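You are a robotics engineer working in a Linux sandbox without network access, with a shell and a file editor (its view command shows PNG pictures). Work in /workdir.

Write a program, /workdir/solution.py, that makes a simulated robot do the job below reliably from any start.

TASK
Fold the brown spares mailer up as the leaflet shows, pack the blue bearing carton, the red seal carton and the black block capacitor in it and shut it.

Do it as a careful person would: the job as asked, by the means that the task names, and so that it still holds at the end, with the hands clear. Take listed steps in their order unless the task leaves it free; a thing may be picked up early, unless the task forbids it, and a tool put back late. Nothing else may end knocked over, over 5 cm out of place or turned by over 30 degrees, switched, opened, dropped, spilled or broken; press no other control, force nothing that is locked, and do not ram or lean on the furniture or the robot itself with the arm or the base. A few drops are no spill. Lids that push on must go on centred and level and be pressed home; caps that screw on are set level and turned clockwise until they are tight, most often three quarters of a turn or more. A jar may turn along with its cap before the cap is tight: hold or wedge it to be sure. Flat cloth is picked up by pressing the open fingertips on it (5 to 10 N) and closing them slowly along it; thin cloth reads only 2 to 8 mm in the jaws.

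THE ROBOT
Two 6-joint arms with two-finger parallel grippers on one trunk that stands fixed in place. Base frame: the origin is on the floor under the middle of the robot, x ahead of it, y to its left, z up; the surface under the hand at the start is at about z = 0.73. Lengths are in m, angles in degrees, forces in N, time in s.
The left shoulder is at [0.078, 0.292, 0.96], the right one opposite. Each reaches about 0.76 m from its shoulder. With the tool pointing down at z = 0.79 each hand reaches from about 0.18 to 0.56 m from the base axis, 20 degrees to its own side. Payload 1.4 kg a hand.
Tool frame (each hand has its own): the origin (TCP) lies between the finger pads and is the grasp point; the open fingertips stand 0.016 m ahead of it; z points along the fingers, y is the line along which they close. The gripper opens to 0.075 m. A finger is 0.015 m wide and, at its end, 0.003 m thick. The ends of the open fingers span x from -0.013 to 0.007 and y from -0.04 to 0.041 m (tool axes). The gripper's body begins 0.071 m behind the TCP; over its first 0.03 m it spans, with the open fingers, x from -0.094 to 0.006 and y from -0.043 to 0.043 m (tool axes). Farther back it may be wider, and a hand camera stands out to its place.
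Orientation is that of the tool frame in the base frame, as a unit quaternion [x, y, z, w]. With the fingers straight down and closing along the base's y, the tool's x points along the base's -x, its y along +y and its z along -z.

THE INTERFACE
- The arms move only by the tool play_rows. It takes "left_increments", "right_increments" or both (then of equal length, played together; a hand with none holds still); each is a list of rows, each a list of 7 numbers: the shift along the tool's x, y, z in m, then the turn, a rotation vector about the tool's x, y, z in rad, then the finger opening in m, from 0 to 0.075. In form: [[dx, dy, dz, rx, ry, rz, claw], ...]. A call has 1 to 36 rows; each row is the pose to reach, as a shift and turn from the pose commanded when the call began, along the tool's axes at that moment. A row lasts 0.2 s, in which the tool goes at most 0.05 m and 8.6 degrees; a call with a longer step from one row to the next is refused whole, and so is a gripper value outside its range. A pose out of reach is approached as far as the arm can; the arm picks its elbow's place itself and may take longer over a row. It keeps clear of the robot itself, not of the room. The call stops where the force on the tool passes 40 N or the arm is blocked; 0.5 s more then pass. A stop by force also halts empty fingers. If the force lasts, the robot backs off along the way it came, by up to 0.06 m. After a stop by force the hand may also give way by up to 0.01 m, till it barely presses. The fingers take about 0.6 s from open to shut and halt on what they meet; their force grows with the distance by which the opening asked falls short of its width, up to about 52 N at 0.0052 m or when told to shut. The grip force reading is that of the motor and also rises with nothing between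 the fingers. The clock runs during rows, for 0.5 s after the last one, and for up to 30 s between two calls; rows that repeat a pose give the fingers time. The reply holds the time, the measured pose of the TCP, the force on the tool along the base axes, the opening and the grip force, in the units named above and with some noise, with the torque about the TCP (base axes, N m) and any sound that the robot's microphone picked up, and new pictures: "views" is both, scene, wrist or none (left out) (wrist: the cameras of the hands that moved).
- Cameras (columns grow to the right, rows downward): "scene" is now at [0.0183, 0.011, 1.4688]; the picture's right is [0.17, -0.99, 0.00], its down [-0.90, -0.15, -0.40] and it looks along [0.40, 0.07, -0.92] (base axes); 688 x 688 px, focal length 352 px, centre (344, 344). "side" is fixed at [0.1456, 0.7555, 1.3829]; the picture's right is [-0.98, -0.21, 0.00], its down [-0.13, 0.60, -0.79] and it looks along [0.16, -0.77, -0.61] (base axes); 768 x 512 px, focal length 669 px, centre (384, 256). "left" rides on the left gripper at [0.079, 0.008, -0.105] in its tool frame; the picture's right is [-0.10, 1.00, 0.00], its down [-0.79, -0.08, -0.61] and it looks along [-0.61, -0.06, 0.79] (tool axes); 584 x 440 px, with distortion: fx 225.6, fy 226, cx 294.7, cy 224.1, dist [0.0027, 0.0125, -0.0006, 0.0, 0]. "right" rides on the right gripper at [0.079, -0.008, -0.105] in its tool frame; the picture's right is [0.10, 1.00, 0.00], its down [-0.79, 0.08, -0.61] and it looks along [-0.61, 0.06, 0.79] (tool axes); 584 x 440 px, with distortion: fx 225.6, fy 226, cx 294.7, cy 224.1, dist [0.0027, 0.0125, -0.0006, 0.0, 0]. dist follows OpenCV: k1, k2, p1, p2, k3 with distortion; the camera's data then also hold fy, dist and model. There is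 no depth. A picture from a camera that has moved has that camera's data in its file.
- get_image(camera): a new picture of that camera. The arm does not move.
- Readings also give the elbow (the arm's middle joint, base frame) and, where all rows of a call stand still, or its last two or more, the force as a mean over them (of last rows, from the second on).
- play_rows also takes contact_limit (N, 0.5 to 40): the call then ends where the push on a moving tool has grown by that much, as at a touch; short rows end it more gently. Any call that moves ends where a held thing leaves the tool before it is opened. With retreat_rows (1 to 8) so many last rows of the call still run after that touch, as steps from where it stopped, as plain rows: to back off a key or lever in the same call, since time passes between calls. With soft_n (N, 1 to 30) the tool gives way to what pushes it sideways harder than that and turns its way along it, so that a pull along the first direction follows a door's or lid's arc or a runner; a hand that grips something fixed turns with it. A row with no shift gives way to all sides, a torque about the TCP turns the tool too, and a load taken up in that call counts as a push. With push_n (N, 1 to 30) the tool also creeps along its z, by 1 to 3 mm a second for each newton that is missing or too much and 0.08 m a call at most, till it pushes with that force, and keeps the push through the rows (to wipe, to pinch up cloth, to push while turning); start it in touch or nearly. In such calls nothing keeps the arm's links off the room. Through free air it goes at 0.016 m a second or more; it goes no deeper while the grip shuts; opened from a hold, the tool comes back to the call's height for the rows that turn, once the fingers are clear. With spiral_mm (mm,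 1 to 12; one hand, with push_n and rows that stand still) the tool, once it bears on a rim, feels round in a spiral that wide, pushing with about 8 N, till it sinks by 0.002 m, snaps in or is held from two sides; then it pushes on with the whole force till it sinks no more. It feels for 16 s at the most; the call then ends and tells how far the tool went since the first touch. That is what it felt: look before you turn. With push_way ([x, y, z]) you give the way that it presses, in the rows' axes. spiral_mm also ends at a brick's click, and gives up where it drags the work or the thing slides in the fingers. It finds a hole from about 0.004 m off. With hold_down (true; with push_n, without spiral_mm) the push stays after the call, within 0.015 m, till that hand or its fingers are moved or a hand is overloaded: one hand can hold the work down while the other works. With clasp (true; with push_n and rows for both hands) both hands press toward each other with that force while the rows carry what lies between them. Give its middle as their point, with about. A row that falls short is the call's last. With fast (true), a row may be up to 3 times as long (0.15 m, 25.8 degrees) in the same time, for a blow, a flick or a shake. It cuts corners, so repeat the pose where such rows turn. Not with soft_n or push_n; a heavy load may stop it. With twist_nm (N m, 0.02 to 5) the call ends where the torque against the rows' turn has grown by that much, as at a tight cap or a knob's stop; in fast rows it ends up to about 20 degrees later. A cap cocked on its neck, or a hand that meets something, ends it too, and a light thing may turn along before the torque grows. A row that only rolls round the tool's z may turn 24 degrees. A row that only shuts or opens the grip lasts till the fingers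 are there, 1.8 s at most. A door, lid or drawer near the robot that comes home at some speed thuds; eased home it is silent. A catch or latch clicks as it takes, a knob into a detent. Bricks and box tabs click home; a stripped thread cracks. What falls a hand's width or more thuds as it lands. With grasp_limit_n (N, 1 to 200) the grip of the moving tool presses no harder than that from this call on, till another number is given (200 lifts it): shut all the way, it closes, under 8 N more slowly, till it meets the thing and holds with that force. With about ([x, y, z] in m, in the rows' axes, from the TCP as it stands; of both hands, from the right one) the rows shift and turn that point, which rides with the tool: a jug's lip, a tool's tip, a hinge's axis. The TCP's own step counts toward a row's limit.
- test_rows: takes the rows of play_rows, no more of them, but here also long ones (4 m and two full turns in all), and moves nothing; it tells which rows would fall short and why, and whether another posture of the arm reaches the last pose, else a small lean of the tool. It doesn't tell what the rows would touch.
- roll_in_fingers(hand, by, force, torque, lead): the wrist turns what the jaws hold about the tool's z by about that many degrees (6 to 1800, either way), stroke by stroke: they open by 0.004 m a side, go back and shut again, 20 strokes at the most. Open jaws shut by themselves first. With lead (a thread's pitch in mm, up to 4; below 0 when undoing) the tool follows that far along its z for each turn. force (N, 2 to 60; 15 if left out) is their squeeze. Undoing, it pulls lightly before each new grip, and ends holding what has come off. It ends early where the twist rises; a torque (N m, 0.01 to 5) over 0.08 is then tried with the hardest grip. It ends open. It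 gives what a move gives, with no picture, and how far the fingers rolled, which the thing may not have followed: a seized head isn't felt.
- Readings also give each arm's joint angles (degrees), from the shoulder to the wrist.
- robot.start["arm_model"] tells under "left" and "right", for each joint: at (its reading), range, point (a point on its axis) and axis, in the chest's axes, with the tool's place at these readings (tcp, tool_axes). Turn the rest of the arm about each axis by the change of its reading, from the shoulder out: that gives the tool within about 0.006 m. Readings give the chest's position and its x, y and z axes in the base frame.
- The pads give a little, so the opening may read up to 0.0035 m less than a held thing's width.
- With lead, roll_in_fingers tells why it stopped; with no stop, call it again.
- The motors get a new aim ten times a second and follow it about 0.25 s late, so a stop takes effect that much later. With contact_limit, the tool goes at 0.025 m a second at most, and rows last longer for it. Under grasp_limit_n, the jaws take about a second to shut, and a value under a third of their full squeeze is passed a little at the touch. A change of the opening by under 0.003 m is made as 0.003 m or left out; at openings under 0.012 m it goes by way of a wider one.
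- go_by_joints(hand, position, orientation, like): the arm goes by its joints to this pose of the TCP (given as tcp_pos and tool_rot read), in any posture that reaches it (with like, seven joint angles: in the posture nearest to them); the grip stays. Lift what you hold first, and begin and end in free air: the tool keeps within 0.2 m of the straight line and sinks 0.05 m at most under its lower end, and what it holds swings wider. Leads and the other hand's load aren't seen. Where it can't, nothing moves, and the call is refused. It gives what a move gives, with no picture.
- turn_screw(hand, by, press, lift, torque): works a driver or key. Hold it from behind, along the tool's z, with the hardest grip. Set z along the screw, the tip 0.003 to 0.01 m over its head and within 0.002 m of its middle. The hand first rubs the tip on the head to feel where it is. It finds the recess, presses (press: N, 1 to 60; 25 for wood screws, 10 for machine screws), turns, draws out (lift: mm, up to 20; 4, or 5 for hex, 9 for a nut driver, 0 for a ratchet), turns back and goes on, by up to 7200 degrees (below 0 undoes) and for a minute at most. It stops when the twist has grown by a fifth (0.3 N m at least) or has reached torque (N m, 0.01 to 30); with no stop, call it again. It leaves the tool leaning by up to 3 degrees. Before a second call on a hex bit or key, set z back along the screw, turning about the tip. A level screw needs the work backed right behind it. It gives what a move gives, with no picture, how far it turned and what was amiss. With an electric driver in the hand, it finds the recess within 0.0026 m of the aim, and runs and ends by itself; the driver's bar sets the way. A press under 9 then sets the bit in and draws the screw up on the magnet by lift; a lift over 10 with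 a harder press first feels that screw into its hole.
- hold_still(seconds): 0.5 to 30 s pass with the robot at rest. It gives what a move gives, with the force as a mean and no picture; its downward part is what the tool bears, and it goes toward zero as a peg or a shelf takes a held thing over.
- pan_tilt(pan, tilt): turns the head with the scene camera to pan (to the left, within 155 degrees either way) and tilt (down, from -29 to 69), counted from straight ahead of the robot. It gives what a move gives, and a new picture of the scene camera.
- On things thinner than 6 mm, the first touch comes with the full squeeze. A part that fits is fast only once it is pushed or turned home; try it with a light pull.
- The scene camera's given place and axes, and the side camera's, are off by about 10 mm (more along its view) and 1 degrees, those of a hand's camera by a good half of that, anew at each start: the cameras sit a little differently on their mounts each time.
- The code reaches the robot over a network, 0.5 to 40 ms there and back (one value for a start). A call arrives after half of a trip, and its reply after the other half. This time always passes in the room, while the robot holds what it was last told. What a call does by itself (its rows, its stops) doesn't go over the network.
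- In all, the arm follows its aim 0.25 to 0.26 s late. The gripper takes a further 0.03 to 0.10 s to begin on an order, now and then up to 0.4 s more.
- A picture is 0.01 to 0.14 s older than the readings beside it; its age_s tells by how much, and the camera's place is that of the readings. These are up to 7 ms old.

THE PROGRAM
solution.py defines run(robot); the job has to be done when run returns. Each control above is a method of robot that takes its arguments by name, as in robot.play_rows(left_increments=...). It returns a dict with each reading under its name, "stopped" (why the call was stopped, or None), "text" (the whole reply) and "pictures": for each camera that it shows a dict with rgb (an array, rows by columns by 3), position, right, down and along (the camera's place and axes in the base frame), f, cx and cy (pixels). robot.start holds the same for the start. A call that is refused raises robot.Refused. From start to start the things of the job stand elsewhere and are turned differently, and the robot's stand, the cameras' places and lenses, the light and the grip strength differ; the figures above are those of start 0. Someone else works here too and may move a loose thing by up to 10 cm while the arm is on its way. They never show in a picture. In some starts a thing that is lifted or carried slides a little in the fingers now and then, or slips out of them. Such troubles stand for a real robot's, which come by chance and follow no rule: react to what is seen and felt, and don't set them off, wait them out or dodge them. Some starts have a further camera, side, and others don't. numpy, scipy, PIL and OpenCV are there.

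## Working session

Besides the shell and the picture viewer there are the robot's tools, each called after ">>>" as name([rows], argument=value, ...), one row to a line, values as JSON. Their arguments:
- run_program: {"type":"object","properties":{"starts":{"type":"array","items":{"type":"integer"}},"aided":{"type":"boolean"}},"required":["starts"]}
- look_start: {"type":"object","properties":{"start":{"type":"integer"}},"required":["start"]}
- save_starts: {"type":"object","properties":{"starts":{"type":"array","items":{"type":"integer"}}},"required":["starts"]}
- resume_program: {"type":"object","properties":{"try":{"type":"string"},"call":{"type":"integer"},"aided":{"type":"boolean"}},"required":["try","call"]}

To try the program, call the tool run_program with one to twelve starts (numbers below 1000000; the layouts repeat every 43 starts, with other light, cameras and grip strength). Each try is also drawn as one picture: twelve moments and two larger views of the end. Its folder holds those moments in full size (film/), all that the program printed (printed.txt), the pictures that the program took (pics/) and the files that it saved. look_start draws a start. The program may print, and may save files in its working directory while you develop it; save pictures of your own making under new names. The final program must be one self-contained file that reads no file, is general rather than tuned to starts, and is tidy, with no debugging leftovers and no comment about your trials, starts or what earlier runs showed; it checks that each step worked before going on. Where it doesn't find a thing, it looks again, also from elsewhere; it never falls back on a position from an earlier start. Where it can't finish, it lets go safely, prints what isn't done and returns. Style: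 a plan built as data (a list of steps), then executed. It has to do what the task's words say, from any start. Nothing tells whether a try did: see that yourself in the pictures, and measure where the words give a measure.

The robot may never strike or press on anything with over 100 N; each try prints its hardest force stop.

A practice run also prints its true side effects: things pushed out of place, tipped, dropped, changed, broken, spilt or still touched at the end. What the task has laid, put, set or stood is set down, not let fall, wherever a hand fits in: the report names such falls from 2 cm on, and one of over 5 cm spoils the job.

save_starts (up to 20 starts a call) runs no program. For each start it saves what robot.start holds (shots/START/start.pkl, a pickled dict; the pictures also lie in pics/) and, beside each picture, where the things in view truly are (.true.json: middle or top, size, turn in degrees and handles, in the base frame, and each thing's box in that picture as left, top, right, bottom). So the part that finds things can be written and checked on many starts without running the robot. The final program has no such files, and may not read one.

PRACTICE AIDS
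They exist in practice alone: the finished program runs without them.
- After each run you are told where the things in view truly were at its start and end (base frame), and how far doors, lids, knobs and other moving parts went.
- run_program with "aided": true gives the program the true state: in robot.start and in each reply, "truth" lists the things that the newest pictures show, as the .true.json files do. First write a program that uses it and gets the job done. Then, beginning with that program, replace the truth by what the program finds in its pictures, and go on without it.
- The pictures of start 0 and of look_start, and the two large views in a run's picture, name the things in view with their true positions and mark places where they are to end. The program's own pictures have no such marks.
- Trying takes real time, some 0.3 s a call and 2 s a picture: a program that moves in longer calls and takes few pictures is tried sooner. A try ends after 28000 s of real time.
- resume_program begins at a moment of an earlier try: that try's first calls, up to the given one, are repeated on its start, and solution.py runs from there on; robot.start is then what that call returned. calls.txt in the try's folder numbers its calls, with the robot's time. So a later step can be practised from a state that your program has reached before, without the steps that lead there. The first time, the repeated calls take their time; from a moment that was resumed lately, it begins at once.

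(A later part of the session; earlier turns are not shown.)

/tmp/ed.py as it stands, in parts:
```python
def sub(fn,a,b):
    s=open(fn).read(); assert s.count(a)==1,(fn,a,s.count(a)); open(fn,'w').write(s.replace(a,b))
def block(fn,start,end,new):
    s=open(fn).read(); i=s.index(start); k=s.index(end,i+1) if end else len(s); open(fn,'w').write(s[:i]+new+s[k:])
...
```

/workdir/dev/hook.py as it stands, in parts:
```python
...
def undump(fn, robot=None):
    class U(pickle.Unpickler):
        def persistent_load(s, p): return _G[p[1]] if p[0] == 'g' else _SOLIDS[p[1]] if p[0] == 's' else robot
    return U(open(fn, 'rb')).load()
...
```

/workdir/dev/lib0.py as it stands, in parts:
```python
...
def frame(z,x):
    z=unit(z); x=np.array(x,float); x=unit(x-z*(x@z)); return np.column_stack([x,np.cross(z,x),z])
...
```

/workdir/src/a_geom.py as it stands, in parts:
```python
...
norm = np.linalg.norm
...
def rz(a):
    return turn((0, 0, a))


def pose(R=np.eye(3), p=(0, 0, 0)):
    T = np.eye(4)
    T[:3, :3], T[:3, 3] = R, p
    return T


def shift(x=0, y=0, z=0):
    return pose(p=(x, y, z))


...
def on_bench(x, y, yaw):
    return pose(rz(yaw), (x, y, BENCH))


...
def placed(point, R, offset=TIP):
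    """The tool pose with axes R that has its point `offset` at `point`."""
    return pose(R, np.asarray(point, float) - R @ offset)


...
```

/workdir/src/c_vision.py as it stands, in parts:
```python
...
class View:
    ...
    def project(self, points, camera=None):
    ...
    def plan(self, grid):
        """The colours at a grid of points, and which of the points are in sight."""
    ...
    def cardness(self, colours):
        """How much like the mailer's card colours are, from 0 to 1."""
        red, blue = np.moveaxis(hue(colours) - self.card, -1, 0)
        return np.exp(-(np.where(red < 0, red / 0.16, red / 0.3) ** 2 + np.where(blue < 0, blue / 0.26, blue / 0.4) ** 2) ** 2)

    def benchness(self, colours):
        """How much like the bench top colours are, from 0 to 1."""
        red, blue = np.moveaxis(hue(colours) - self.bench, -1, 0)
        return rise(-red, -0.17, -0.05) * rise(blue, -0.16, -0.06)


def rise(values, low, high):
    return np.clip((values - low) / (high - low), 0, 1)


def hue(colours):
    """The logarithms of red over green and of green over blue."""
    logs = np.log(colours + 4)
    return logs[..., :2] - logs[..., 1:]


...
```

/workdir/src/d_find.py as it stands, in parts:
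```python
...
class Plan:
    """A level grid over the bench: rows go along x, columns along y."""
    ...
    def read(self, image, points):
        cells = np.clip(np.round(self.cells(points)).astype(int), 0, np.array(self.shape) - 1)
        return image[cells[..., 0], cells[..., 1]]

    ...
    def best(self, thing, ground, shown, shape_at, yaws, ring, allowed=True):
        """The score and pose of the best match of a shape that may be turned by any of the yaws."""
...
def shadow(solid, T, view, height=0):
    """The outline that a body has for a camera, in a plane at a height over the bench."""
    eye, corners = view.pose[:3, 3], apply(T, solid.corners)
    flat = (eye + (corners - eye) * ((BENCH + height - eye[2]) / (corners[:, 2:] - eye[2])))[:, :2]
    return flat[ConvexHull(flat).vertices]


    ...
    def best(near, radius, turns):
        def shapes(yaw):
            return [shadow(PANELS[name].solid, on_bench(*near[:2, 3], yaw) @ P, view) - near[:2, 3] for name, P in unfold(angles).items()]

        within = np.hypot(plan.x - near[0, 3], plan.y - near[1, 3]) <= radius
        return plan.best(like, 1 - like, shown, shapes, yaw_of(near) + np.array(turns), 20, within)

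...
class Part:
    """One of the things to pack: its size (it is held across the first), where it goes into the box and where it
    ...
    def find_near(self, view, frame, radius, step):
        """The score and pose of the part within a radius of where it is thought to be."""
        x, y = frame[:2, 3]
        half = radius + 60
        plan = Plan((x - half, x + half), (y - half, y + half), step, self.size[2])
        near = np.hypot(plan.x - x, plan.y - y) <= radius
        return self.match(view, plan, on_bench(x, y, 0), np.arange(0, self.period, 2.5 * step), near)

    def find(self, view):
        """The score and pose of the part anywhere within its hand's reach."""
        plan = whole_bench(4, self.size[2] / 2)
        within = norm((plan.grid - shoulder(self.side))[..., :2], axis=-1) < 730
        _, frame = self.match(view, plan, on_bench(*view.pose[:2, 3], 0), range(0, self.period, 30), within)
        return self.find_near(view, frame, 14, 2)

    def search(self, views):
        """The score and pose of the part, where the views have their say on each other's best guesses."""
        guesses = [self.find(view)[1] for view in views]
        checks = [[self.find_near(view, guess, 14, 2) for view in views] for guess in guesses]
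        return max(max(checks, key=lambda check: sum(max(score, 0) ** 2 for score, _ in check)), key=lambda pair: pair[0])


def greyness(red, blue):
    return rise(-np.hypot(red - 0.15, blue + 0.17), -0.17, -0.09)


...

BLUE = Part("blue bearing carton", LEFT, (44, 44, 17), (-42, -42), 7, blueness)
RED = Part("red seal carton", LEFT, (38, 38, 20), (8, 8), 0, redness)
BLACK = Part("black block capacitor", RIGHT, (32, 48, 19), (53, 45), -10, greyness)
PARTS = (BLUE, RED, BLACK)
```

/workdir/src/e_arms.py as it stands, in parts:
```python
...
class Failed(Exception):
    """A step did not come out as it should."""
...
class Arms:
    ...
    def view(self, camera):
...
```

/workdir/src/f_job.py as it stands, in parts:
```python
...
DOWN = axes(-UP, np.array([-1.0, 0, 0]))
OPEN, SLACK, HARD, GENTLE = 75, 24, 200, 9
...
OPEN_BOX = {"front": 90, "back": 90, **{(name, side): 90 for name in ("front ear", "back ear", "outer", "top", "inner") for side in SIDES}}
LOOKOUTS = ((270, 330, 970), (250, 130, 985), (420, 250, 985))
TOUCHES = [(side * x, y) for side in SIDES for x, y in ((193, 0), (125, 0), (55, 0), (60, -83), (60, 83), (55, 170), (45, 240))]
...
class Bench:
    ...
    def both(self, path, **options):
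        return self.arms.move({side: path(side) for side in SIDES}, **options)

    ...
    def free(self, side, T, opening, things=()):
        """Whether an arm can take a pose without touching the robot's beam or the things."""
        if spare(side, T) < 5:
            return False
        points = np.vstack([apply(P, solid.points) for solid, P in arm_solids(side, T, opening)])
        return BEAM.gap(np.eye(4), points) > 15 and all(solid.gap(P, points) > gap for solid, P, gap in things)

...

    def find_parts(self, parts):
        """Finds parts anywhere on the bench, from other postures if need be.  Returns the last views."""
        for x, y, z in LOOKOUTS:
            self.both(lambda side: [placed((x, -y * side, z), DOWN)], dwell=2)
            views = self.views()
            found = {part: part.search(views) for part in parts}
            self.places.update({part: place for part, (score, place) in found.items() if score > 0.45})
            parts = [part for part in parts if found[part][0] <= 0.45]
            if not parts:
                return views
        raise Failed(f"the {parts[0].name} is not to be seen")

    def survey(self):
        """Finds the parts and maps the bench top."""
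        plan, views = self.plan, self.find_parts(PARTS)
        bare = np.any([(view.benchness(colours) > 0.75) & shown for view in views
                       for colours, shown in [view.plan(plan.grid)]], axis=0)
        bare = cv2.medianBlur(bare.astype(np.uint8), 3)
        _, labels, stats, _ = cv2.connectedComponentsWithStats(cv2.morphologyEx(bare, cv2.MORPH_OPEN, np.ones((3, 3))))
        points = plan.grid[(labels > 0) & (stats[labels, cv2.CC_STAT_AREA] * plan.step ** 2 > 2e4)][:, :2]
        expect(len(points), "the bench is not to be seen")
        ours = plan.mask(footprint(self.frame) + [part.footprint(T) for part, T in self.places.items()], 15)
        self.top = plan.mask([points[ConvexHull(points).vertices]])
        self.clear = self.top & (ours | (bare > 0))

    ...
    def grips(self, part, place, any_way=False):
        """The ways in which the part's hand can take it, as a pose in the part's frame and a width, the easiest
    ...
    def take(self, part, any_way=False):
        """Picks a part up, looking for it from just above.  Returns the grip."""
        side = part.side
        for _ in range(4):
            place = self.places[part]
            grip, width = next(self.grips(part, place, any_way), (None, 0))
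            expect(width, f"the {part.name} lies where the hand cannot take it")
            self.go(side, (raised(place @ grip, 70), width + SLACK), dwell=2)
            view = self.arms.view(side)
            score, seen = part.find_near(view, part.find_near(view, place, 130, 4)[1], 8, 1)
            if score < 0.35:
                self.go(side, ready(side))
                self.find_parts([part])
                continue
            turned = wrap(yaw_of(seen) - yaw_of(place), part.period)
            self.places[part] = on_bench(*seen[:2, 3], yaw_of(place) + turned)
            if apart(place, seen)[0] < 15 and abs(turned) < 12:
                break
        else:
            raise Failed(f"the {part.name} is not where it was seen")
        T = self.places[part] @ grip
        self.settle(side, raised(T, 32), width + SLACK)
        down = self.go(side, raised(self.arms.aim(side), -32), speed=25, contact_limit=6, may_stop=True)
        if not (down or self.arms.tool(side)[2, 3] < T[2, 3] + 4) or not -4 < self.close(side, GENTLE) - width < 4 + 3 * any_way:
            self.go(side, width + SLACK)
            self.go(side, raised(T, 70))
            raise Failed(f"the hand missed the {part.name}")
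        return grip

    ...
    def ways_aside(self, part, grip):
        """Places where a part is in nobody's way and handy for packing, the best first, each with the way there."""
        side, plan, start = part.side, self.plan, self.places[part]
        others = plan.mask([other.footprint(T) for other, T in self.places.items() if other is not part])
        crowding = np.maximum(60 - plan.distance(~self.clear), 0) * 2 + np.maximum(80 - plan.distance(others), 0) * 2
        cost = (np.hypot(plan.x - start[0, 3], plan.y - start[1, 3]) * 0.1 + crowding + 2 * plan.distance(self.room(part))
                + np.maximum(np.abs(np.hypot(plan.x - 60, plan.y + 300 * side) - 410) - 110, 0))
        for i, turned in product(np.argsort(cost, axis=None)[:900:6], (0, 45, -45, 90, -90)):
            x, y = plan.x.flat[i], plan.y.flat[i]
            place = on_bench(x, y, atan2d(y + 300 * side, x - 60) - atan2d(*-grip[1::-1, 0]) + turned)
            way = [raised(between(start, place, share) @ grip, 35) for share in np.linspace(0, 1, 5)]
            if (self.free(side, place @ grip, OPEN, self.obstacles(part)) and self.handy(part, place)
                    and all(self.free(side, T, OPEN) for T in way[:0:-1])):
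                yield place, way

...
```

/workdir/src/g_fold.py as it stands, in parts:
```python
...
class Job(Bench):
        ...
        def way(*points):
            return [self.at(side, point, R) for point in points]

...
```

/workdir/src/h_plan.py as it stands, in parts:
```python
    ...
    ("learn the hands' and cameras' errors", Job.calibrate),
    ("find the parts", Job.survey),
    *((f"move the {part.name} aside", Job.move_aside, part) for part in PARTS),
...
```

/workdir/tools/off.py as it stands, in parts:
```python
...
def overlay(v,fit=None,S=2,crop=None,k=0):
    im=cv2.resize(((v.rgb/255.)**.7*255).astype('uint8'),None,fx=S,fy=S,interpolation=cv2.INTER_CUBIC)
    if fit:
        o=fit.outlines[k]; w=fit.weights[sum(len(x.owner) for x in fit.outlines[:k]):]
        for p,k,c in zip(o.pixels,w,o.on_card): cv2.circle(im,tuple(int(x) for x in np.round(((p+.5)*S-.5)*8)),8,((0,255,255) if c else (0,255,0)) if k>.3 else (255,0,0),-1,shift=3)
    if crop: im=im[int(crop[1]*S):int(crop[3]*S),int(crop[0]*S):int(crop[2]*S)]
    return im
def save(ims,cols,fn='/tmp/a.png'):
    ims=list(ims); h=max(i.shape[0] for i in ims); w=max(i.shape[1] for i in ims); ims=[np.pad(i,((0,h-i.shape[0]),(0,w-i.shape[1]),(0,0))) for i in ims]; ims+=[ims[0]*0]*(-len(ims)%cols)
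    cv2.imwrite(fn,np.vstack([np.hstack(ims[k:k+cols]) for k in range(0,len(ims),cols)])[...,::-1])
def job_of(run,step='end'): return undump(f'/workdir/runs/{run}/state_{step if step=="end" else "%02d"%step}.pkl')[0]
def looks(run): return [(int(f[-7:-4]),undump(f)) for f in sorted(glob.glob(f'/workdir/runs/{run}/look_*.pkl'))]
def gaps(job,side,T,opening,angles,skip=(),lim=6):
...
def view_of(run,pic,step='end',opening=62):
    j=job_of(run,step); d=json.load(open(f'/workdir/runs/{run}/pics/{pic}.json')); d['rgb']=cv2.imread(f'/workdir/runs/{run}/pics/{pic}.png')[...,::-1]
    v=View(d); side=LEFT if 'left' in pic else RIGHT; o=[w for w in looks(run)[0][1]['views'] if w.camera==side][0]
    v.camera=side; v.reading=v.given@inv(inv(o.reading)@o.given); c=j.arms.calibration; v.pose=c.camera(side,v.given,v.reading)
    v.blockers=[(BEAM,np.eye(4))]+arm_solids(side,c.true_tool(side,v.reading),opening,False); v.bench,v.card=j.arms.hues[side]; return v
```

```bash
cd /workdir; cat src/c_vision.py; ls runs | tail -30; ls runs/092_start58 runs/092_start82 | head -120
```

```text
# ---------------------------------------------------------------- pictures

class View:
    """A picture, its camera's pose and the bodies that may stand in its way."""

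    def __init__(self, picture):
        self.rgb = cv2.GaussianBlur(np.asarray(picture["rgb"], np.float32), (0, 0), 0.6)
        self.given = pose(np.column_stack([picture[k] for k in ("right", "down", "along")]),
                          np.multiply(picture["position"], 1000))
        self.given[:3, :3] = Rotation.from_matrix(self.given[:3, :3]).as_matrix()
        self.pose = self.given
        self.focal = np.array([picture["f"], picture.get("fy", picture["f"])])
        self.centre = np.array([picture["cx"], picture["cy"]]) - 0.5
        self.dist = np.array(picture.get("dist", np.zeros(5)), float)
        self.blockers = []
        self.bench = self.card = np.zeros(2)

    def project(self, points, camera=None):
        p = apply(inv(self.pose if camera is None else camera), points)
        xy = np.clip(p[:, :2] / np.maximum(p[:, 2:], 1e-3), -3, 3)
        k1, k2, p1, p2, k3 = self.dist
        x, y = xy.T
        r2 = x * x + y * y
        xy = xy * (1 + r2 * (k1 + r2 * (k2 + r2 * k3)))[:, None]
        xy += np.column_stack([2 * p1 * x * y + p2 * (r2 + 2 * x * x), p1 * (r2 + 2 * y * y) + 2 * p2 * x * y])
        return xy * self.focal + self.centre

    def rays(self, pixels):
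        xy = cv2.undistortPoints(((np.asarray(pixels, float) - self.centre) / self.focal).reshape(-1, 1, 2),
                                 np.eye(3), self.dist).reshape(-1, 2)
        return unit(np.column_stack([xy, np.ones(len(xy))])) @ self.pose[:3, :3].T

    def holds(self, pixels, border=3):
        return ((pixels > border) & (pixels < np.array(self.rgb.shape[1::-1]) - 1 - border)).all(-1)

    def colours(self, pixels):
        pixels = np.asarray(pixels, np.float32)
        rows = pixels.reshape(len(pixels), -1, 2)
        return cv2.remap(self.rgb, rows, None, cv2.INTER_LINEAR, borderMode=cv2.BORDER_REPLICATE).reshape(*pixels.shape[:-1], 3)

    def hidden(self, points, margin=6.0):
        """Which points the robot hides, or nearly."""
        eye = self.pose[:3, 3]
        far = norm(points - eye, axis=1)
        rays, near = (points - eye) / far[:, None], np.full(len(points), np.inf)
        for solid, T in self.blockers:
            near = np.minimum(near, solid.hit(T, eye, rays, margin))
        return near < far

    def plan(self, grid):
        """The colours at a grid of points, and which of the points are in sight."""
        pixels = self.project(grid.reshape(-1, 3)).reshape(*grid.shape[:2], 2)
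        coarse = grid[1::3, 1::3]
        covered = self.hidden(coarse.reshape(-1, 3)).reshape(coarse.shape[:2])
        covered = cv2.resize(covered.astype(np.float32), grid.shape[1::-1]) > 0.1
        ahead = (grid - self.pose[:3, 3]) @ self.pose[:3, 2] > 20
        return self.colours(pixels), self.holds(pixels) & ahead & ~covered

    def cardness(self, colours):
        """How much like the mailer's card colours are, from 0 to 1."""
        red, blue = np.moveaxis(hue(colours) - self.card, -1, 0)
        return np.exp(-(np.where(red < 0, red / 0.16, red / 0.3) ** 2 + np.where(blue < 0, blue / 0.26, blue / 0.4) ** 2) ** 2)

    def benchness(self, colours):
        """How much like the bench top colours are, from 0 to 1."""
        red, blue = np.moveaxis(hue(colours) - self.bench, -1, 0)
        return rise(-red, -0.17, -0.05) * rise(blue, -0.16, -0.06)


def rise(values, low, high):
    return np.clip((values - low) / (high - low), 0, 1)


def hue(colours):
    """The logarithms of red over green and of green over blue."""
    logs = np.log(colours + 4)
    return logs[..., :2] - logs[..., 1:]


def first_panel(frame, angles, eye, rays):
    """The distance to the mailer along each ray, and the number of the panel that is met."""
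    far = np.array([PANELS[name].solid.hit(frame @ T, eye, rays) for name, T in unfold(angles).items()])
    return far.min(0), far.argmin(0)


class Outline:
    """The points on the rims of the mailer's panels that a view should show as edges."""

    def __init__(self, view, frame, angles):
        eye, poses = view.pose[:3, 3], unfold(angles)
        owner = np.concatenate([np.full(len(p.rim), i) for i, p in enumerate(PANELS.values())])
        rim = np.concatenate([p.rim for p in PANELS.values()])
        T = np.array([frame @ P for P in poses.values()])[owner]
        local, along, out = (np.einsum("nij,nj->ni", T[:, :3, :3], rim[:, k]) for k in range(3))
        facing = np.einsum("ni,ni->n", unit(eye - local - T[:, :3, 3]), T[:, :3, 2])
        flat = rim[:, 0] + np.sign(facing)[:, None] * UP * CARD / 2
        points = np.einsum("nij,nj->ni", T[:, :3, :3], flat) + T[:, :3, 3]
        pixels = view.project(points)
        normals = unit(view.project(points + along) - pixels) @ np.array([[0, 1], [-1, 0]])
        normals *= np.sign(np.einsum("ni,ni->n", normals, view.project(points + out) - pixels))[:, None]
        keep = np.flatnonzero(view.holds(pixels) & (np.abs(facing) > 0.15) & ((points - eye) @ view.pose[:3, 2] > 30))
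        keep = keep[~view.hidden(points[keep])]
        crease = np.zeros(0, bool)
        if len(keep):
            far = norm(points[keep] - eye, axis=1)
            step = np.maximum(2, 5 * view.focal[0] / far)[:, None] * normals[keep]
            inside, own = first_panel(frame, angles, eye, view.rays(pixels[keep] - step))
            beyond, other = first_panel(frame, angles, eye, view.rays(pixels[keep] + step))
            faces = np.array([(frame @ P)[:3, 2] for P in poses.values()])
            level = np.abs(np.einsum("ni,ni->n", faces[own], faces[other])) > 0.94
            crease = np.isfinite(beyond)
            shown = (own == owner[keep]) & np.isfinite(inside) & ~(crease & (level | (beyond < far - 25)))
            keep, crease = keep[shown], crease[shown]
        self.owner, self.flat, self.pixels, self.normals = owner[keep], flat[keep], pixels[keep], normals[keep]
        self.on_card = crease

    def points(self, poses):
        T = poses[self.owner]
        return np.einsum("nij,nj->ni", T[:, :3, :3], self.flat) + T[:, :3, 3]

    def responses(self, view, reach):
        """Offsets along the normals, and how much like the expected edge the picture is at each."""
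        offsets = np.arange(-reach - 2, reach + 2.25, 0.5)
        line = self.pixels[:, None] + offsets[None, :, None] * self.normals[:, None]
        sideways = (self.normals @ np.array([[0, 1], [-1, 0]]))[:, None]
        colours = sum(view.colours(line + k * sideways) for k in (-1, 0, 1)) / 3
        card, red = view.cardness(colours), colours[..., 0]
        inner, outer = card[:, :-8], card[:, 8:]
        step = (red[:, 2:-6] - red[:, 6:-2]) / (np.maximum(red[:, :-8], red[:, 8:]).max(1, keepdims=True) + 10)
        rim = np.maximum(step, -0.5 * step) * inner * (1 - 0.8 * outer)
        return offsets[4:-4], np.where(self.on_card[:, None], np.abs(step) * inner * outer, rim), np.abs(step)

    def search(self, view, reach):
        """Where the picture has each edge, and how sure that is."""
        offsets, score, slope = self.responses(view, reach)
        peak = (slope[:, 1:-1] >= slope[:, :-2]) & (slope[:, 1:-1] >= slope[:, 2:])
        score = score[:, 1:-1] * peak
        best = (score * np.exp(-0.5 * (offsets[1:-1] / reach) ** 2)).argmax(1)
        rows = np.arange(len(best))
        a, b, c = (slope[rows, best + k] for k in range(3))
        found = offsets[best + 1] + 0.25 * np.clip((c - a) / (2 * b - a - c + 1e-6), -1, 1)
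        return self.pixels + found[:, None] * self.normals, np.clip(score[rows, best] / 0.15, 0, 1)


def gauss_newton(misses, v, weigh):
    """One robust least-squares step; weigh(miss, round) gives the weight of each miss."""
    miss = misses(v)
    slopes = np.column_stack([(misses(v + 0.05 * e) - miss) / 0.05 for e in np.eye(len(v))])
    step = np.zeros(len(v))
    for part in np.linspace(0, 1, 6):
        weights = weigh(miss + slopes @ step, part)
        normal = slopes.T * weights @ slopes
        step = -np.linalg.solve(normal, slopes.T @ (weights * miss))
    return v + step, weights, inv(normal)


class EdgeFit:
    """Fits the mailer to the edges in some views.  place(v) gives the mailer's frame and crease
    angles for the unknowns v, which lie within about `spread` of zero."""

    def __init__(self, views, place, spread, reaches):
        self.v, count = np.zeros(len(spread)), len(spread)
        for reach in reaches:
            self.outlines = [Outline(view, *place(self.v)) for view in views]
            seen = [(view, outline, *outline.search(view, reach))
                    for view, outline in zip(views, self.outlines) if len(outline.owner)]
            sure = np.concatenate([[]] + [s[3] for s in seen])

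            def misses(v):
                frame, angles = place(v)
                poses = np.array([frame @ P for P in unfold(angles).values()])
                return np.concatenate([v / spread] + [((view.project(outline.points(poses)) - found) * outline.normals).sum(1)
                                                      for view, outline, found, _ in seen])

            def weigh(miss, part):
                return np.r_[np.ones(count), sure / (1 + (miss[count:] * 4 ** part / reach) ** 2) ** 2]

            self.v, weights, self.covariance = gauss_newton(misses, self.v, weigh)
        self.weights, self.owner = weights[count:], np.concatenate([o.owner for o in self.outlines])
        self.support = self.weights.sum()
        self.share = self.support / max(len(self.weights), 1)
        self.frame, self.angles = place(self.v)


def cover(view, frame, angles):
    """How well the mailer's silhouette covers what looks like card, and nothing else."""
    pixels = np.mgrid[3:view.rgb.shape[1]:5, 3:view.rgb.shape[0]:5].reshape(2, -1).T
    eye, rays = view.pose[:3, 3], view.rays(pixels)
    far = first_panel(frame, angles, eye, rays)[0]
    inside = np.isfinite(far)
    return (view.cardness(view.colours(pixels)) - 0.5)[inside] @ ~view.hidden(eye + rays[inside] * far[inside, None])


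def locate(views, frame, angles, creases):
    """Fits the mailer's frame and crease angles to the views; creases tells how far each may be off."""
    def place(v):
        return frame @ nudge((v[0], v[1], 0, 0, 0, v[2])), {**angles, **{name: angles[name] + d for name, d in zip(creases, v[3:])}}

    return EdgeFit(views, place, (8, 8, 3, *creases.values()), (12, 9, 6, 4, 4))
079_start29
079_start5
080_start31
081_start0
081_start29
081_start5
082_start0
082_start5
083_start5
084_start5
085_start0
085_start12
085_start29
086_start12
087_start12
088_start18
088_start2
088_start20
088_start35
088_start8
089_start20
090_start18
091_start2
092_start2
092_start35
092_start58
092_start64
092_start8
092_start82
093_start0
runs/092_start58:
calls.txt
film
film.png
log.pkl
look_036.pkl
look_068.pkl
look_083.pkl
look_099.pkl
look_107.pkl
look_114.pkl
pics
printed.txt
solution.py
state_00.pkl
state_01.pkl
state_02.pkl
state_03.pkl
state_04.pkl
state_05.pkl
state_end.pkl

runs/092_start82:
calls.txt
film
film.png
log.pkl
look_036.pkl
look_060.pkl
look_078.pkl
look_091.pkl
look_103.pkl
look_107.pkl
look_159.pkl
look_178.pkl
look_184.pkl
look_190.pkl
look_199.pkl
look_206.pkl
look_212.pkl
look_233.pkl
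look_242.pkl
look_248.pkl
look_268.pkl
look_273.pkl
look_279.pkl
look_316.pkl
look_321.pkl
look_327.pkl
look_334.pkl
look_341.pkl
look_348.pkl
look_355.pkl
look_358.pkl
look_365.pkl
look_367.pkl
look_375.pkl
look_382.pkl
look_389.pkl
look_396.pkl
look_399.pkl
look_406.pkl
look_408.pkl
look_416.pkl
look_423.pkl
look_430.pkl
look_437.pkl
look_440.pkl
look_447.pkl
look_449.pkl
look_457.pkl
look_464.pkl
look_471.pkl
look_478.pkl
look_481.pkl
look_488.pkl
pics
printed.txt
solution.py
state_00.pkl
state_01.pkl
state_02.pkl
state_03.pkl
state_04.pkl
state_05.pkl
state_06.pkl
state_07.pkl
state_08.pkl
state_09.pkl
state_10.pkl
state_11.pkl
state_12.pkl
state_13.pkl
state_14.pkl
state_15.pkl
state_16.pkl
state_17.pkl
state_18.pkl
state_19.pkl
state_end.pkl
```

```bash
cd /workdir; tail -25 runs/092_start82/printed.txt; cat > /tmp/t.py <<'E'
exec(open('/workdir/tools/off.py').read())
ims=[]
import os
print([f for f in sorted(os.listdir('runs/092_start82/pics')) if f.endswith('left.png')][-30:])
L=dict(looks('092_start82'))
for n in (365,):
    for v in L[n]['views']: ims.append(overlay(v,S=1)[:440,:584] if v.camera else cv2.resize(overlay(v,S=1),(440,440)))
v=view_of('092_start82','360_left'); ims.append(overlay(v,S=1))
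save(ims,2)
E
python /tmp/t.py
```

```text
   [45] STOP stopped in row 3 (left hand): the force on the tool changed by as much as was asked; the commanded p
   [216] erect: back89  l2.1[0,0,6] r2.1[1,-1,20]
   [223] astride: back68  l44.1[0,0,0] r2.1[1,-1,20]
   [227] dragged: back91 feL91 beL91  l2.7[0,-1,12] r2.1[-1,0,19]
   [230] hard:  l2.1[1,1,0] r2.1[0,-1,20]
   [261] heard click
   [289] STOP stopped in row 2 (left hand): the held thing left the tool; the commanded pose is now the measured o
   [307] heard click
17 [273] roll the left side w: 385,-1,-90/391,-8,-92 lid-8/-1 tL74/82 iL93/99 iR94/99
19 [324-358] FAIL 386,-2,-91/392,-9,-92 lid-5 tL73/81 :: pack the blue bearing carton: the blue bearing carton is not where it was seen
19 [362-399] FAIL 387,-2,-91/392,-9,-92 lid-4 tL74/81 :: pack the blue bearing carton: the blue bearing carton is not where it was seen
19 [403-440] FAIL 387,-2,-91/392,-9,-92 lid-5 tL74/81 iR92/99 :: pack the blue bearing carton: the blue bearing carton is not where it was seen
19 [444-481] FAIL 386,-2,-91/392,-9,-92 lid-5 tL76/81 tR85/80 iR93/99 :: pack the blue bearing carton: the blue bearing carton is not where it was seen
UNDONE ['pack the blue bearing carton']
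['408_left.png', '412_left.png', '415_left.png', '419_left.png', '422_left.png', '426_left.png', '429_left.png', '436_left.png', '439_left.png', '442_left.png', '446_left.png', '449_left.png', '453_left.png', '456_left.png', '460_left.png', '463_left.png', '467_left.png', '470_left.png', '477_left.png', '480_left.png', '483_left.png', '487_left.png', '490_left.png', '494_left.png', '497_left.png', '501_left.png', '504_left.png', '508_left.png', '511_left.png', '518_left.png']
```

View /tmp/a.png

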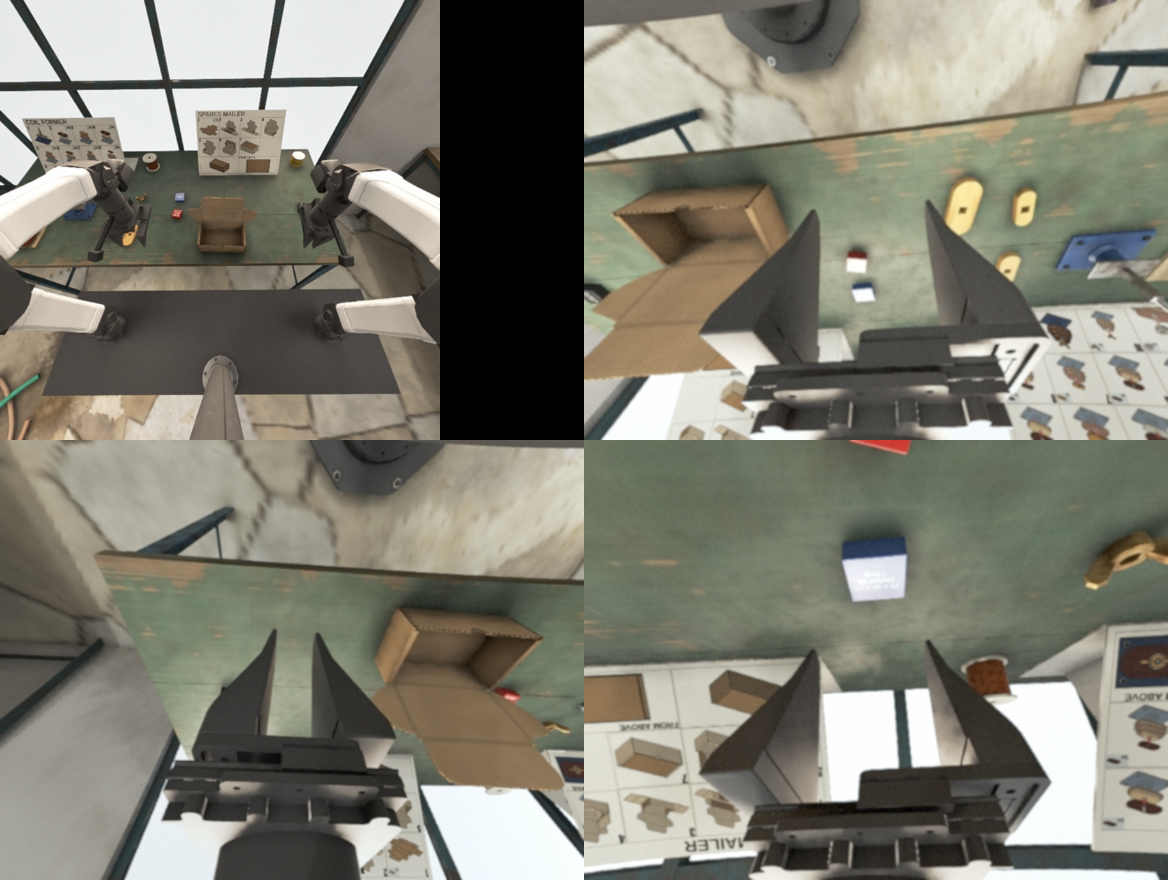

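```bash
cd /workdir; cat > /tmp/t.py <<'E'
exec(open('/workdir/tools/off.py').read())
import os
seen={}
for f in sorted(glob.glob('runs/*/look_0[3-9]*.pkl')):
    try: d=undump(f)
    except Exception as e: continue
    if d.get('caller') in('find_parts','survey'):
        s=f.split('/')[1]; seen.setdefault(s.split('start')[1],[]).append((s[:3],f[-7:-4],len(d['truth'])))
for k,v in seen.items(): print(k,v)
print(sorted(os.listdir('shots'),key=int))
E
python /tmp/t.py; nproc; ls shots/0 shots/0/pics
```

```text
18 [('061', '036', 16), ('088', '036', 16)]
29 [('061', '036', 16), ('062', '036', 16), ('063', '036', 16), ('064', '036', 16), ('066', '036', 16), ('068', '036', 16), ('069', '036', 16), ('079', '036', 16), ('081', '036', 16), ('085', '036', 16)]
31 [('061', '036', 16), ('062', '036', 16), ('063', '036', 16), ('064', '036', 16), ('066', '036', 16), ('068', '036', 16), ('069', '036', 16)]
4 [('061', '036', 16), ('062', '036', 16)]
0 [('079', '036', 16), ('081', '036', 16), ('082', '036', 16), ('085', '036', 16)]
12 [('079', '036', 17), ('085', '036', 17)]
5 [('079', '036', 16), ('081', '036', 16), ('082', '036', 16)]
2 [('088', '036', 16), ('092', '036', 16)]
20 [('088', '036', 16)]
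35 [('088', '036', 16), ('092', '036', 16)]
8 [('088', '036', 16), ('092', '036', 16)]
58 [('092', '036', 16)]
64 [('092', '036', 16)]
82 [('092', '036', 16)]
['0', '1', '2', '3', '4', '5', '6', '7', '8', '9', '10', '11', '12', '13', '14', '15', '16', '17', '18', '19', '20', '21', '22', '23', '24', '25', '26', '27', '28', '29', '30', '31', '32', '33', '34', '35', '36', '37', '38', '39', '40', '41', '42']
2
shots/0:
pics
start.pkl

shots/0/pics:
000_left.json
000_left.png
000_left.true.json
000_right.json
000_right.png
000_right.true.json
000_scene.json
000_scene.png
000_scene.true.json
000_side.json
000_side.png
000_side.true.json
```

```bash
cd /workdir; cat > tools/survey_eval.py <<'E'
exec(open('/workdir/tools/off.py').read())
def sets(minrun='000'):
    seen={}
    for f in sorted(glob.glob('runs/*/look_0[3-9]*.pkl')):
        s=f.split('/')[1]
        if s[:3]<minrun: continue
        try: d=undump(f)
        except Exception as e: continue
        if d.get('caller')=='find_parts' and d['step']=='find the parts':
            k=s.split('start')[1]
            if k in seen and seen[k][0]!=s: del seen[k]
            seen.setdefault(k,(s,[]))[1].append(d)
    return seen
def truth_of(run):
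    import re
    T={}
    for f in sorted(glob.glob(f'runs/{run}/look_*.pkl'),reverse=True):
        d=undump(f)
        if d['step']=='find the parts': T.update(d['truth'])
    return T
def evaluate(S):
    for k,(run,ds) in S.items():
        views=[v for d in ds for v in d['views']]; T=truth_of(run); out=f'{k:>4} n{len(views)}'
        for part in PARTS:
            t=T.get(part.name)
            if t is None: out+=f' | {part.name[:3]} ?'; continue
            c=np.array(t['centre'][:2])*1e3
            rows=[]
            for v in views:
                s,p=part.find(v); rows.append((s,norm(p[:2,3]-c)))
            tr=[part.find_near(v,on_bench(*c,0),24,2)[0] for v in views]
            false=max([s for s,d in rows if d>30]+[0])
            out+=f' | {part.name[:3]} '+' '.join(f'{100*s:3.0f}' for s in tr)+f' F{100*false:3.0f}'
        print(out)
E
cat > /tmp/t.py <<'E'
exec(open('/workdir/tools/survey_eval.py').read())
S=sets(); evaluate(S)
def match(self, view, plan, around, yaws, allowed):
    colours, shown = view.plan(plan.grid)
    like = self.likeness(*np.moveaxis(hue(colours) - view.bench, -1, 0))
    ground = np.maximum(view.benchness(colours), 0.7 * np.maximum(view.cardness(colours), 1 - like))-0.7*like
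    return plan.best(like, ground, shown, lambda yaw: [shadow(self.solid, around @ pose(rz(yaw)), view, self.size[2]) - around[:2, 3]], yaws, 9, allowed)
Part.match=match; print(); evaluate(S)
E
time python /tmp/t.py
```

```text
   5 n3 | blu  86 -60  65 F 10 | red  81  85 -66 F 15 | bla  69 -100  71 F 21
   0 n3 | blu  78  88 -100 F 17 | red  78  81 -79 F 19 | bla  76 -72  72 F 27
  12 n3 | blu  88  90 -40 F  0 | red  51  54  67 F 79 | bla  63 -63  70 F 60
  29 n3 | blu  72  43  80 F  0 | red  70  62  55 F  0 | bla  71  67  63 F  0
  18 n3 | blu  76  78  70 F 73 | red  23  57 -100 F 17 | bla  68   4  74 F 34
  20 n3 | blu  84  89 -100 F 15 | red  77  83 -19 F 17 | bla  72  66  72 F  0
   2 n3 | blu  78  75  82 F  0 | red  76  79 -100 F 17 | bla  65 -72  74 F 50
  35 n3 | blu  60  60  50 F 72 | red  65  58  -7 F  3 | bla  53  48   4 F 50
  58 n3 | blu  70 -100 -100 F 31 | red  62   5  74 F 13 | bla  -7 -100 -30 F 54
  64 n3 | blu  82 -21  82 F  5 | red  77  81  81 F  0 | bla  66 -100  79 F 50
   8 n3 | blu  76  25  54 F 27 | red  60  62  58 F 60 | bla  76  61 -66 F 44
  82 n3 | blu  63  13  74 F 39 | red  55 -100 -100 F 20 | bla  67 -100  79 F 50

   5 n3 | blu  85 -60  65 F 10 | red  77  83 -66 F 14 | bla  69 -100  71 F  0
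   0 n3 | blu  74  85 -100 F 17 | red  74  78 -79 F 19 | bla  74 -72  71 F  8
  12 n3 | blu  87  89 -40 F  0 | red  33  41  61 F 75 | bla  61 -63  68 F 23
  29 n3 | blu  70  41  78 F  0 | red  66  60  54 F  0 | bla  70  65  58 F  0
  18 n3 | blu  74  77  69 F 73 | red  22  55 -100 F 16 | bla  66   3  73 F 13
  20 n3 | blu  81  86 -100 F 14 | red  72  79 -20 F 15 | bla  72  66  70 F  0
   2 n3 | blu  73  74  81 F  0 | red  72  74 -100 F 17 | bla  63 -72  74 F 17
  35 n3 | blu  48  51  36 F 68 | red  57  55 -11 F  1 | bla  51  48   4 F 25
  58 n3 | blu  62 -100 -100 F  3 | red  55   5  74 F 12 | bla  -7 -100 -30 F 36
  64 n3 | blu  79 -21  82 F  0 | red  72  78  81 F  0 | bla  65 -100  79 F 33
   8 n3 | blu  73  25  53 F 27 | red  52  55  55 F 58 | bla  72  60 -66 F 18
  82 n3 | blu  56   2  71 F 18 | red  43 -100 -100 F 19 | bla  66 -100  78 F 33
real	1m37.999s
user	1m53.432s
sys	0m2.201s
```

```bash
cd /workdir; cat > /tmp/t.py <<'E'
exec(open('/workdir/tools/survey_eval.py').read())
S=sets(); ims=[]
for k,part in (('12',RED),('18',BLUE),('35',BLUE),('8',RED),('12',BLACK),('58',BLACK)):
    run,ds=S[k]; T=truth_of(run); c=np.array(T[part.name]['centre'][:2])*1e3
    for v in ds[0]['views']:
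        s,p=part.find(v)
        if norm(p[:2,3]-c)>30 and s>0.5:
            print(k,part.name[:4],v.camera,round(s,2),p[:2,3],'true',c)
            px=v.project(p[None,:3,3])[0]; im=np.pad(overlay(v,S=3),((240,240),(240,240),(0,0))); x,y=(px*3).astype(int)+240; im=im[y-200:y+200,x-200:x+200].copy(); cv2.circle(im,(200,200),50,(255,0,255),1); ims.append(im)
save(ims,3)
E
time python /tmp/t.py
```

```text
12 red  0 0.77 [542. 240.] true [560. 214.]
12 red  -1 0.79 [546. 242.] true [560. 214.]
18 blue 1 0.73 [706. 362.] true [721. 392.]
35 blue 1 0.72 [652. 346.] true [688. 344.]
8 red  1 0.6 [704. 294.] true [711. 324.]
12 blac -1 0.6 [ 676. -256.] true [ 472. -365.]
58 blac 1 0.54 [ 748. -316.] true [ 521. -442.]
real	0m9.355s
user	0m9.962s
sys	0m0.748s
```

View /tmp/a.png

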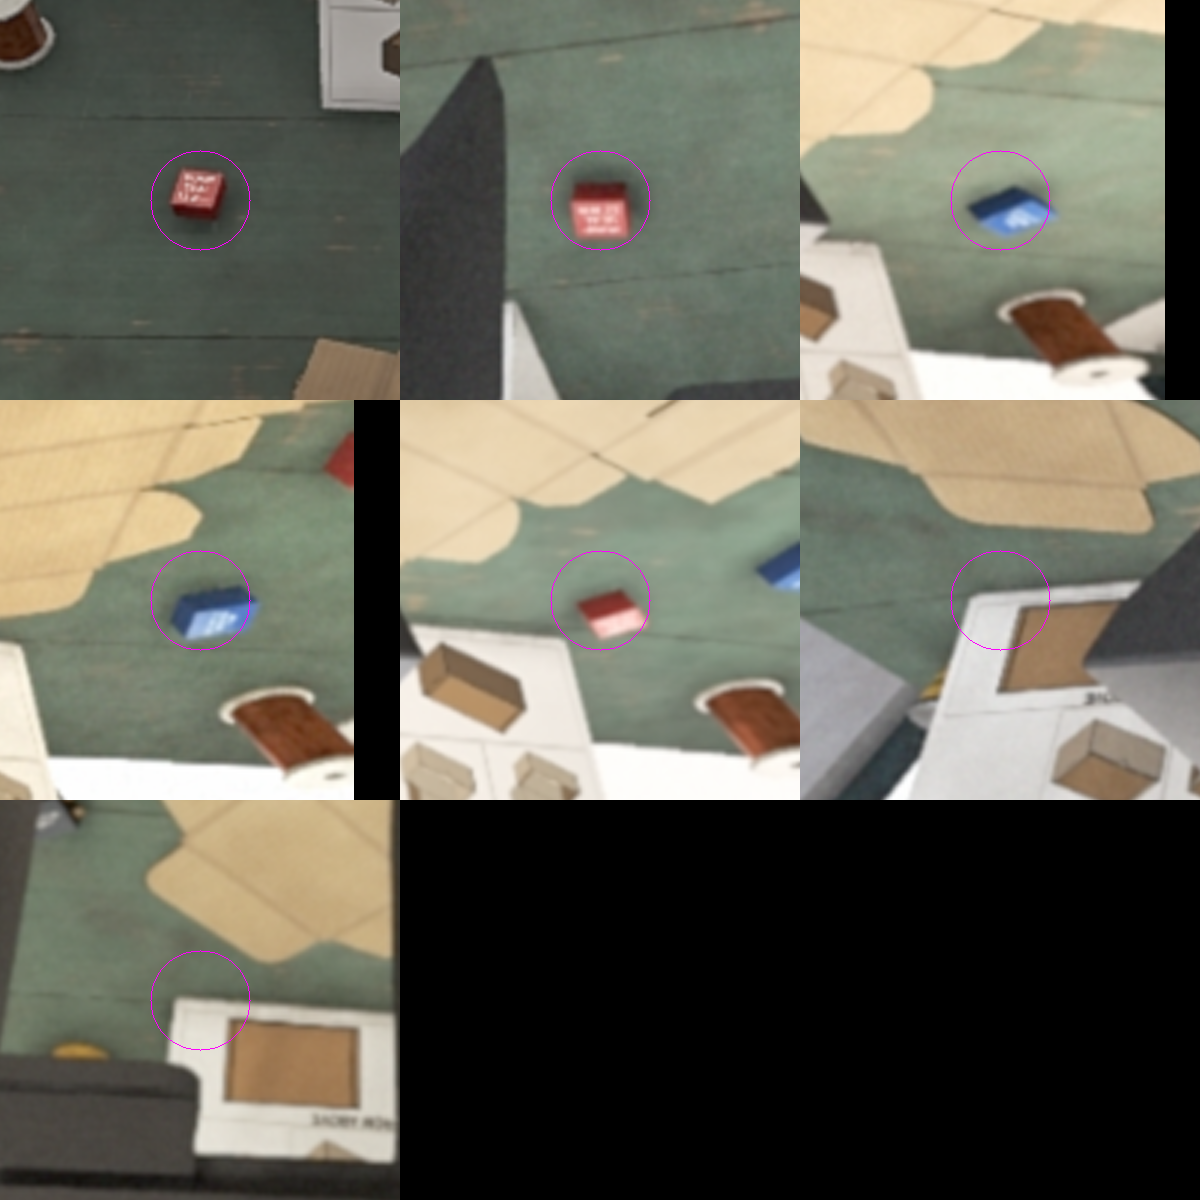

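```bash
cd /workdir; cat > /tmp/e.py <<'E'
exec(open('/workdir/tools/ed.py').read())
block(D,'    def match(self, view, plan, around, yaws, allowed):','    def find(self, view):','''    def match(self, view, plan, around, yaws, allowed, gleam=0.3):
        """`gleam` tells how much a pale colour counts, as a top has that mirrors the light."""
        colours, shown = view.plan(plan.grid)
        hues, bench, card = np.moveaxis(hue(colours) - view.bench, -1, 0), view.benchness(colours), view.cardness(colours)
        like = np.maximum(self.likeness(*hues), gleam * greyness(*hues, 0.3) * (1 - np.maximum(bench, card)))
        ground = np.maximum(bench, 0.7 * np.maximum(card, 1 - like)) - 0.7 * like
        return plan.best(like, ground, shown, lambda yaw: [shadow(self.solid, around @ pose(rz(yaw)), view, self.size[2]) - around[:2, 3]],
                         yaws, 9, allowed)

    def find_near(self, view, frame, radius, step, gleam=0.3):
        """The score and pose of the part within a radius of where it is thought to be."""
        x, y = frame[:2, 3]
        half = radius + 60
        plan = Plan((x - half, x + half), (y - half, y + half), step, self.size[2])
        near = np.hypot(plan.x - x, plan.y - y) <= radius
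        return self.match(view, plan, on_bench(x, y, 0), np.arange(0, self.period, 2.5 * step), near, gleam)

    def sight(self, view, frame):
        """The pose of the part in a view from near by, or None.  It is known by its colour if it was moved."""
        score, seen = self.find_near(view, frame, 130, 4)
        score, seen = self.find_near(view, self.find_near(view, seen if score > 0.4 else frame, 24, 3, 0.8)[1], 6, 1, 0.8)
        return seen if score > 0.4 else None

''')
block(D,'def greyness(red, blue):','BLUE = Part','''def greyness(red, blue, within=0.09):
    return rise(-np.hypot(red - 0.15, blue + 0.17), -within - 0.08, -within)


def blueness(red, blue):
    return rise(-blue, 0.25, 0.38)


def redness(red, blue):
    return rise(red, 0.25, 0.4) * rise(0.1 * red - blue, 0, 0.1)


''')
block(F,'    def find_parts(self, parts):','    def survey(self):','''    def find_parts(self, parts):
        """Finds parts anywhere on the bench, from other postures if need be.  Returns the views."""
        found, taken = dict.fromkeys(parts, (0, None)), []
        for (x, y, z), enough in LOOKOUTS:
            self.both(lambda side: [placed((x, -y * side, z), DOWN)], dwell=2)
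            views = self.views()
            taken += views
            found.update({part: max(best, part.search(views), key=lambda pair: pair[0]) for part, best in found.items() if best[0] < enough})
            missing = [part for part, (score, _) in found.items() if score < enough]
            if not missing:
                self.places.update({part: place for part, (_, place) in found.items()})
                return taken
        raise Failed(f"the {missing[0].name} is not to be seen")

''')
sub(F,'LOOKOUTS = ((270, 330, 970), (250, 130, 985), (420, 250, 985))','LOOKOUTS = (((270, 330, 970), 0.55), ((250, 130, 985), 0.5), ((420, 250, 985), 0.38))')
sub(F,'''            view = self.arms.view(side)
            score, seen = part.find_near(view, part.find_near(view, place, 130, 4)[1], 8, 1)
            if score < 0.35:
''','''            seen = part.sight(*self.views([side]), place)
            if seen is None:
''')
sub(F,'''        for i, turned in product(np.argsort(cost''','''
        def takeable(place):
            """The other parts that can be taken while this one lies at a place: squarely, if their turn has been."""
            self.places[part] = place
            parts = {other for other, T in self.places.items() if other is not part
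                     and next(self.grips(other, T, any_way=PARTS.index(other) > PARTS.index(part)), None)}
            self.places[part] = start
            return parts

        before = takeable(shift(x=-1000))
        for i, turned in product(np.argsort(cost''')
sub(F,'''                    and all(self.free(side, T, OPEN) for T in way[:0:-1])):''','''                    and all(self.free(side, T, OPEN) for T in way[:0:-1]) and takeable(place) >= before):''')
E
python /tmp/e.py; ls tools; cat tools/ed.py
```

```text
ed.py
formed.py
geo.py
off.py
parts.py
search.py
sheet.py
sim.py
survey_eval.py
tr.py
vz.py
def sub(fn,a,b):
    s=open(fn).read(); assert s.count(a)==1,(fn,a,s.count(a)); open(fn,'w').write(s.replace(a,b))
def block(fn,start,end,new):
    s=open(fn).read(); i=s.index(start); k=s.index(end,i+1) if end else len(s); open(fn,'w').write(s[:i]+new+s[k:])
A,B,C,D,E,F,G,H=['/workdir/src/'+n+'.py' for n in ('a_geom','b_model','c_vision','d_find','e_arms','f_job','g_fold','h_plan')]
K='/workdir/dev/hook.py'
```

```bash
cd /workdir; ls runs/092_start82/pics | sed -n '300,312p'; sed -n '326,332p' runs/092_start82/calls.txt | cut -c1-200; cat runs/092_start82/pics/360_left.json | cut -c1-600
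```

```text
452_scene.png
453_left.json
453_left.png
454_right.json
454_right.png
456_left.json
456_left.png
459_scene.json
459_scene.png
460_left.json
460_left.png
461_right.json
461_right.png
326 432.6 s get_image
327 432.7 s get_image
328 437.0 s play_rows
329 437.0 s get_image
330 440.4 s play_rows
331 441.9 s play_rows
332 441.9 s get_image
{"position": [0.4868, 0.1821, 0.8721], "right": [-0.0086, 0.9999, 0.0087], "down": [0.3344, -0.0054, 0.9424], "along": [0.9424, 0.0111, -0.3343], "f": 225.6, "cx": 294.7, "cy": 224.1, "fy": 226.0, "dist": [0.0027, 0.0125, -0.0006, 0.0, 0], "model": "radial", "age_s": 0.034}
```

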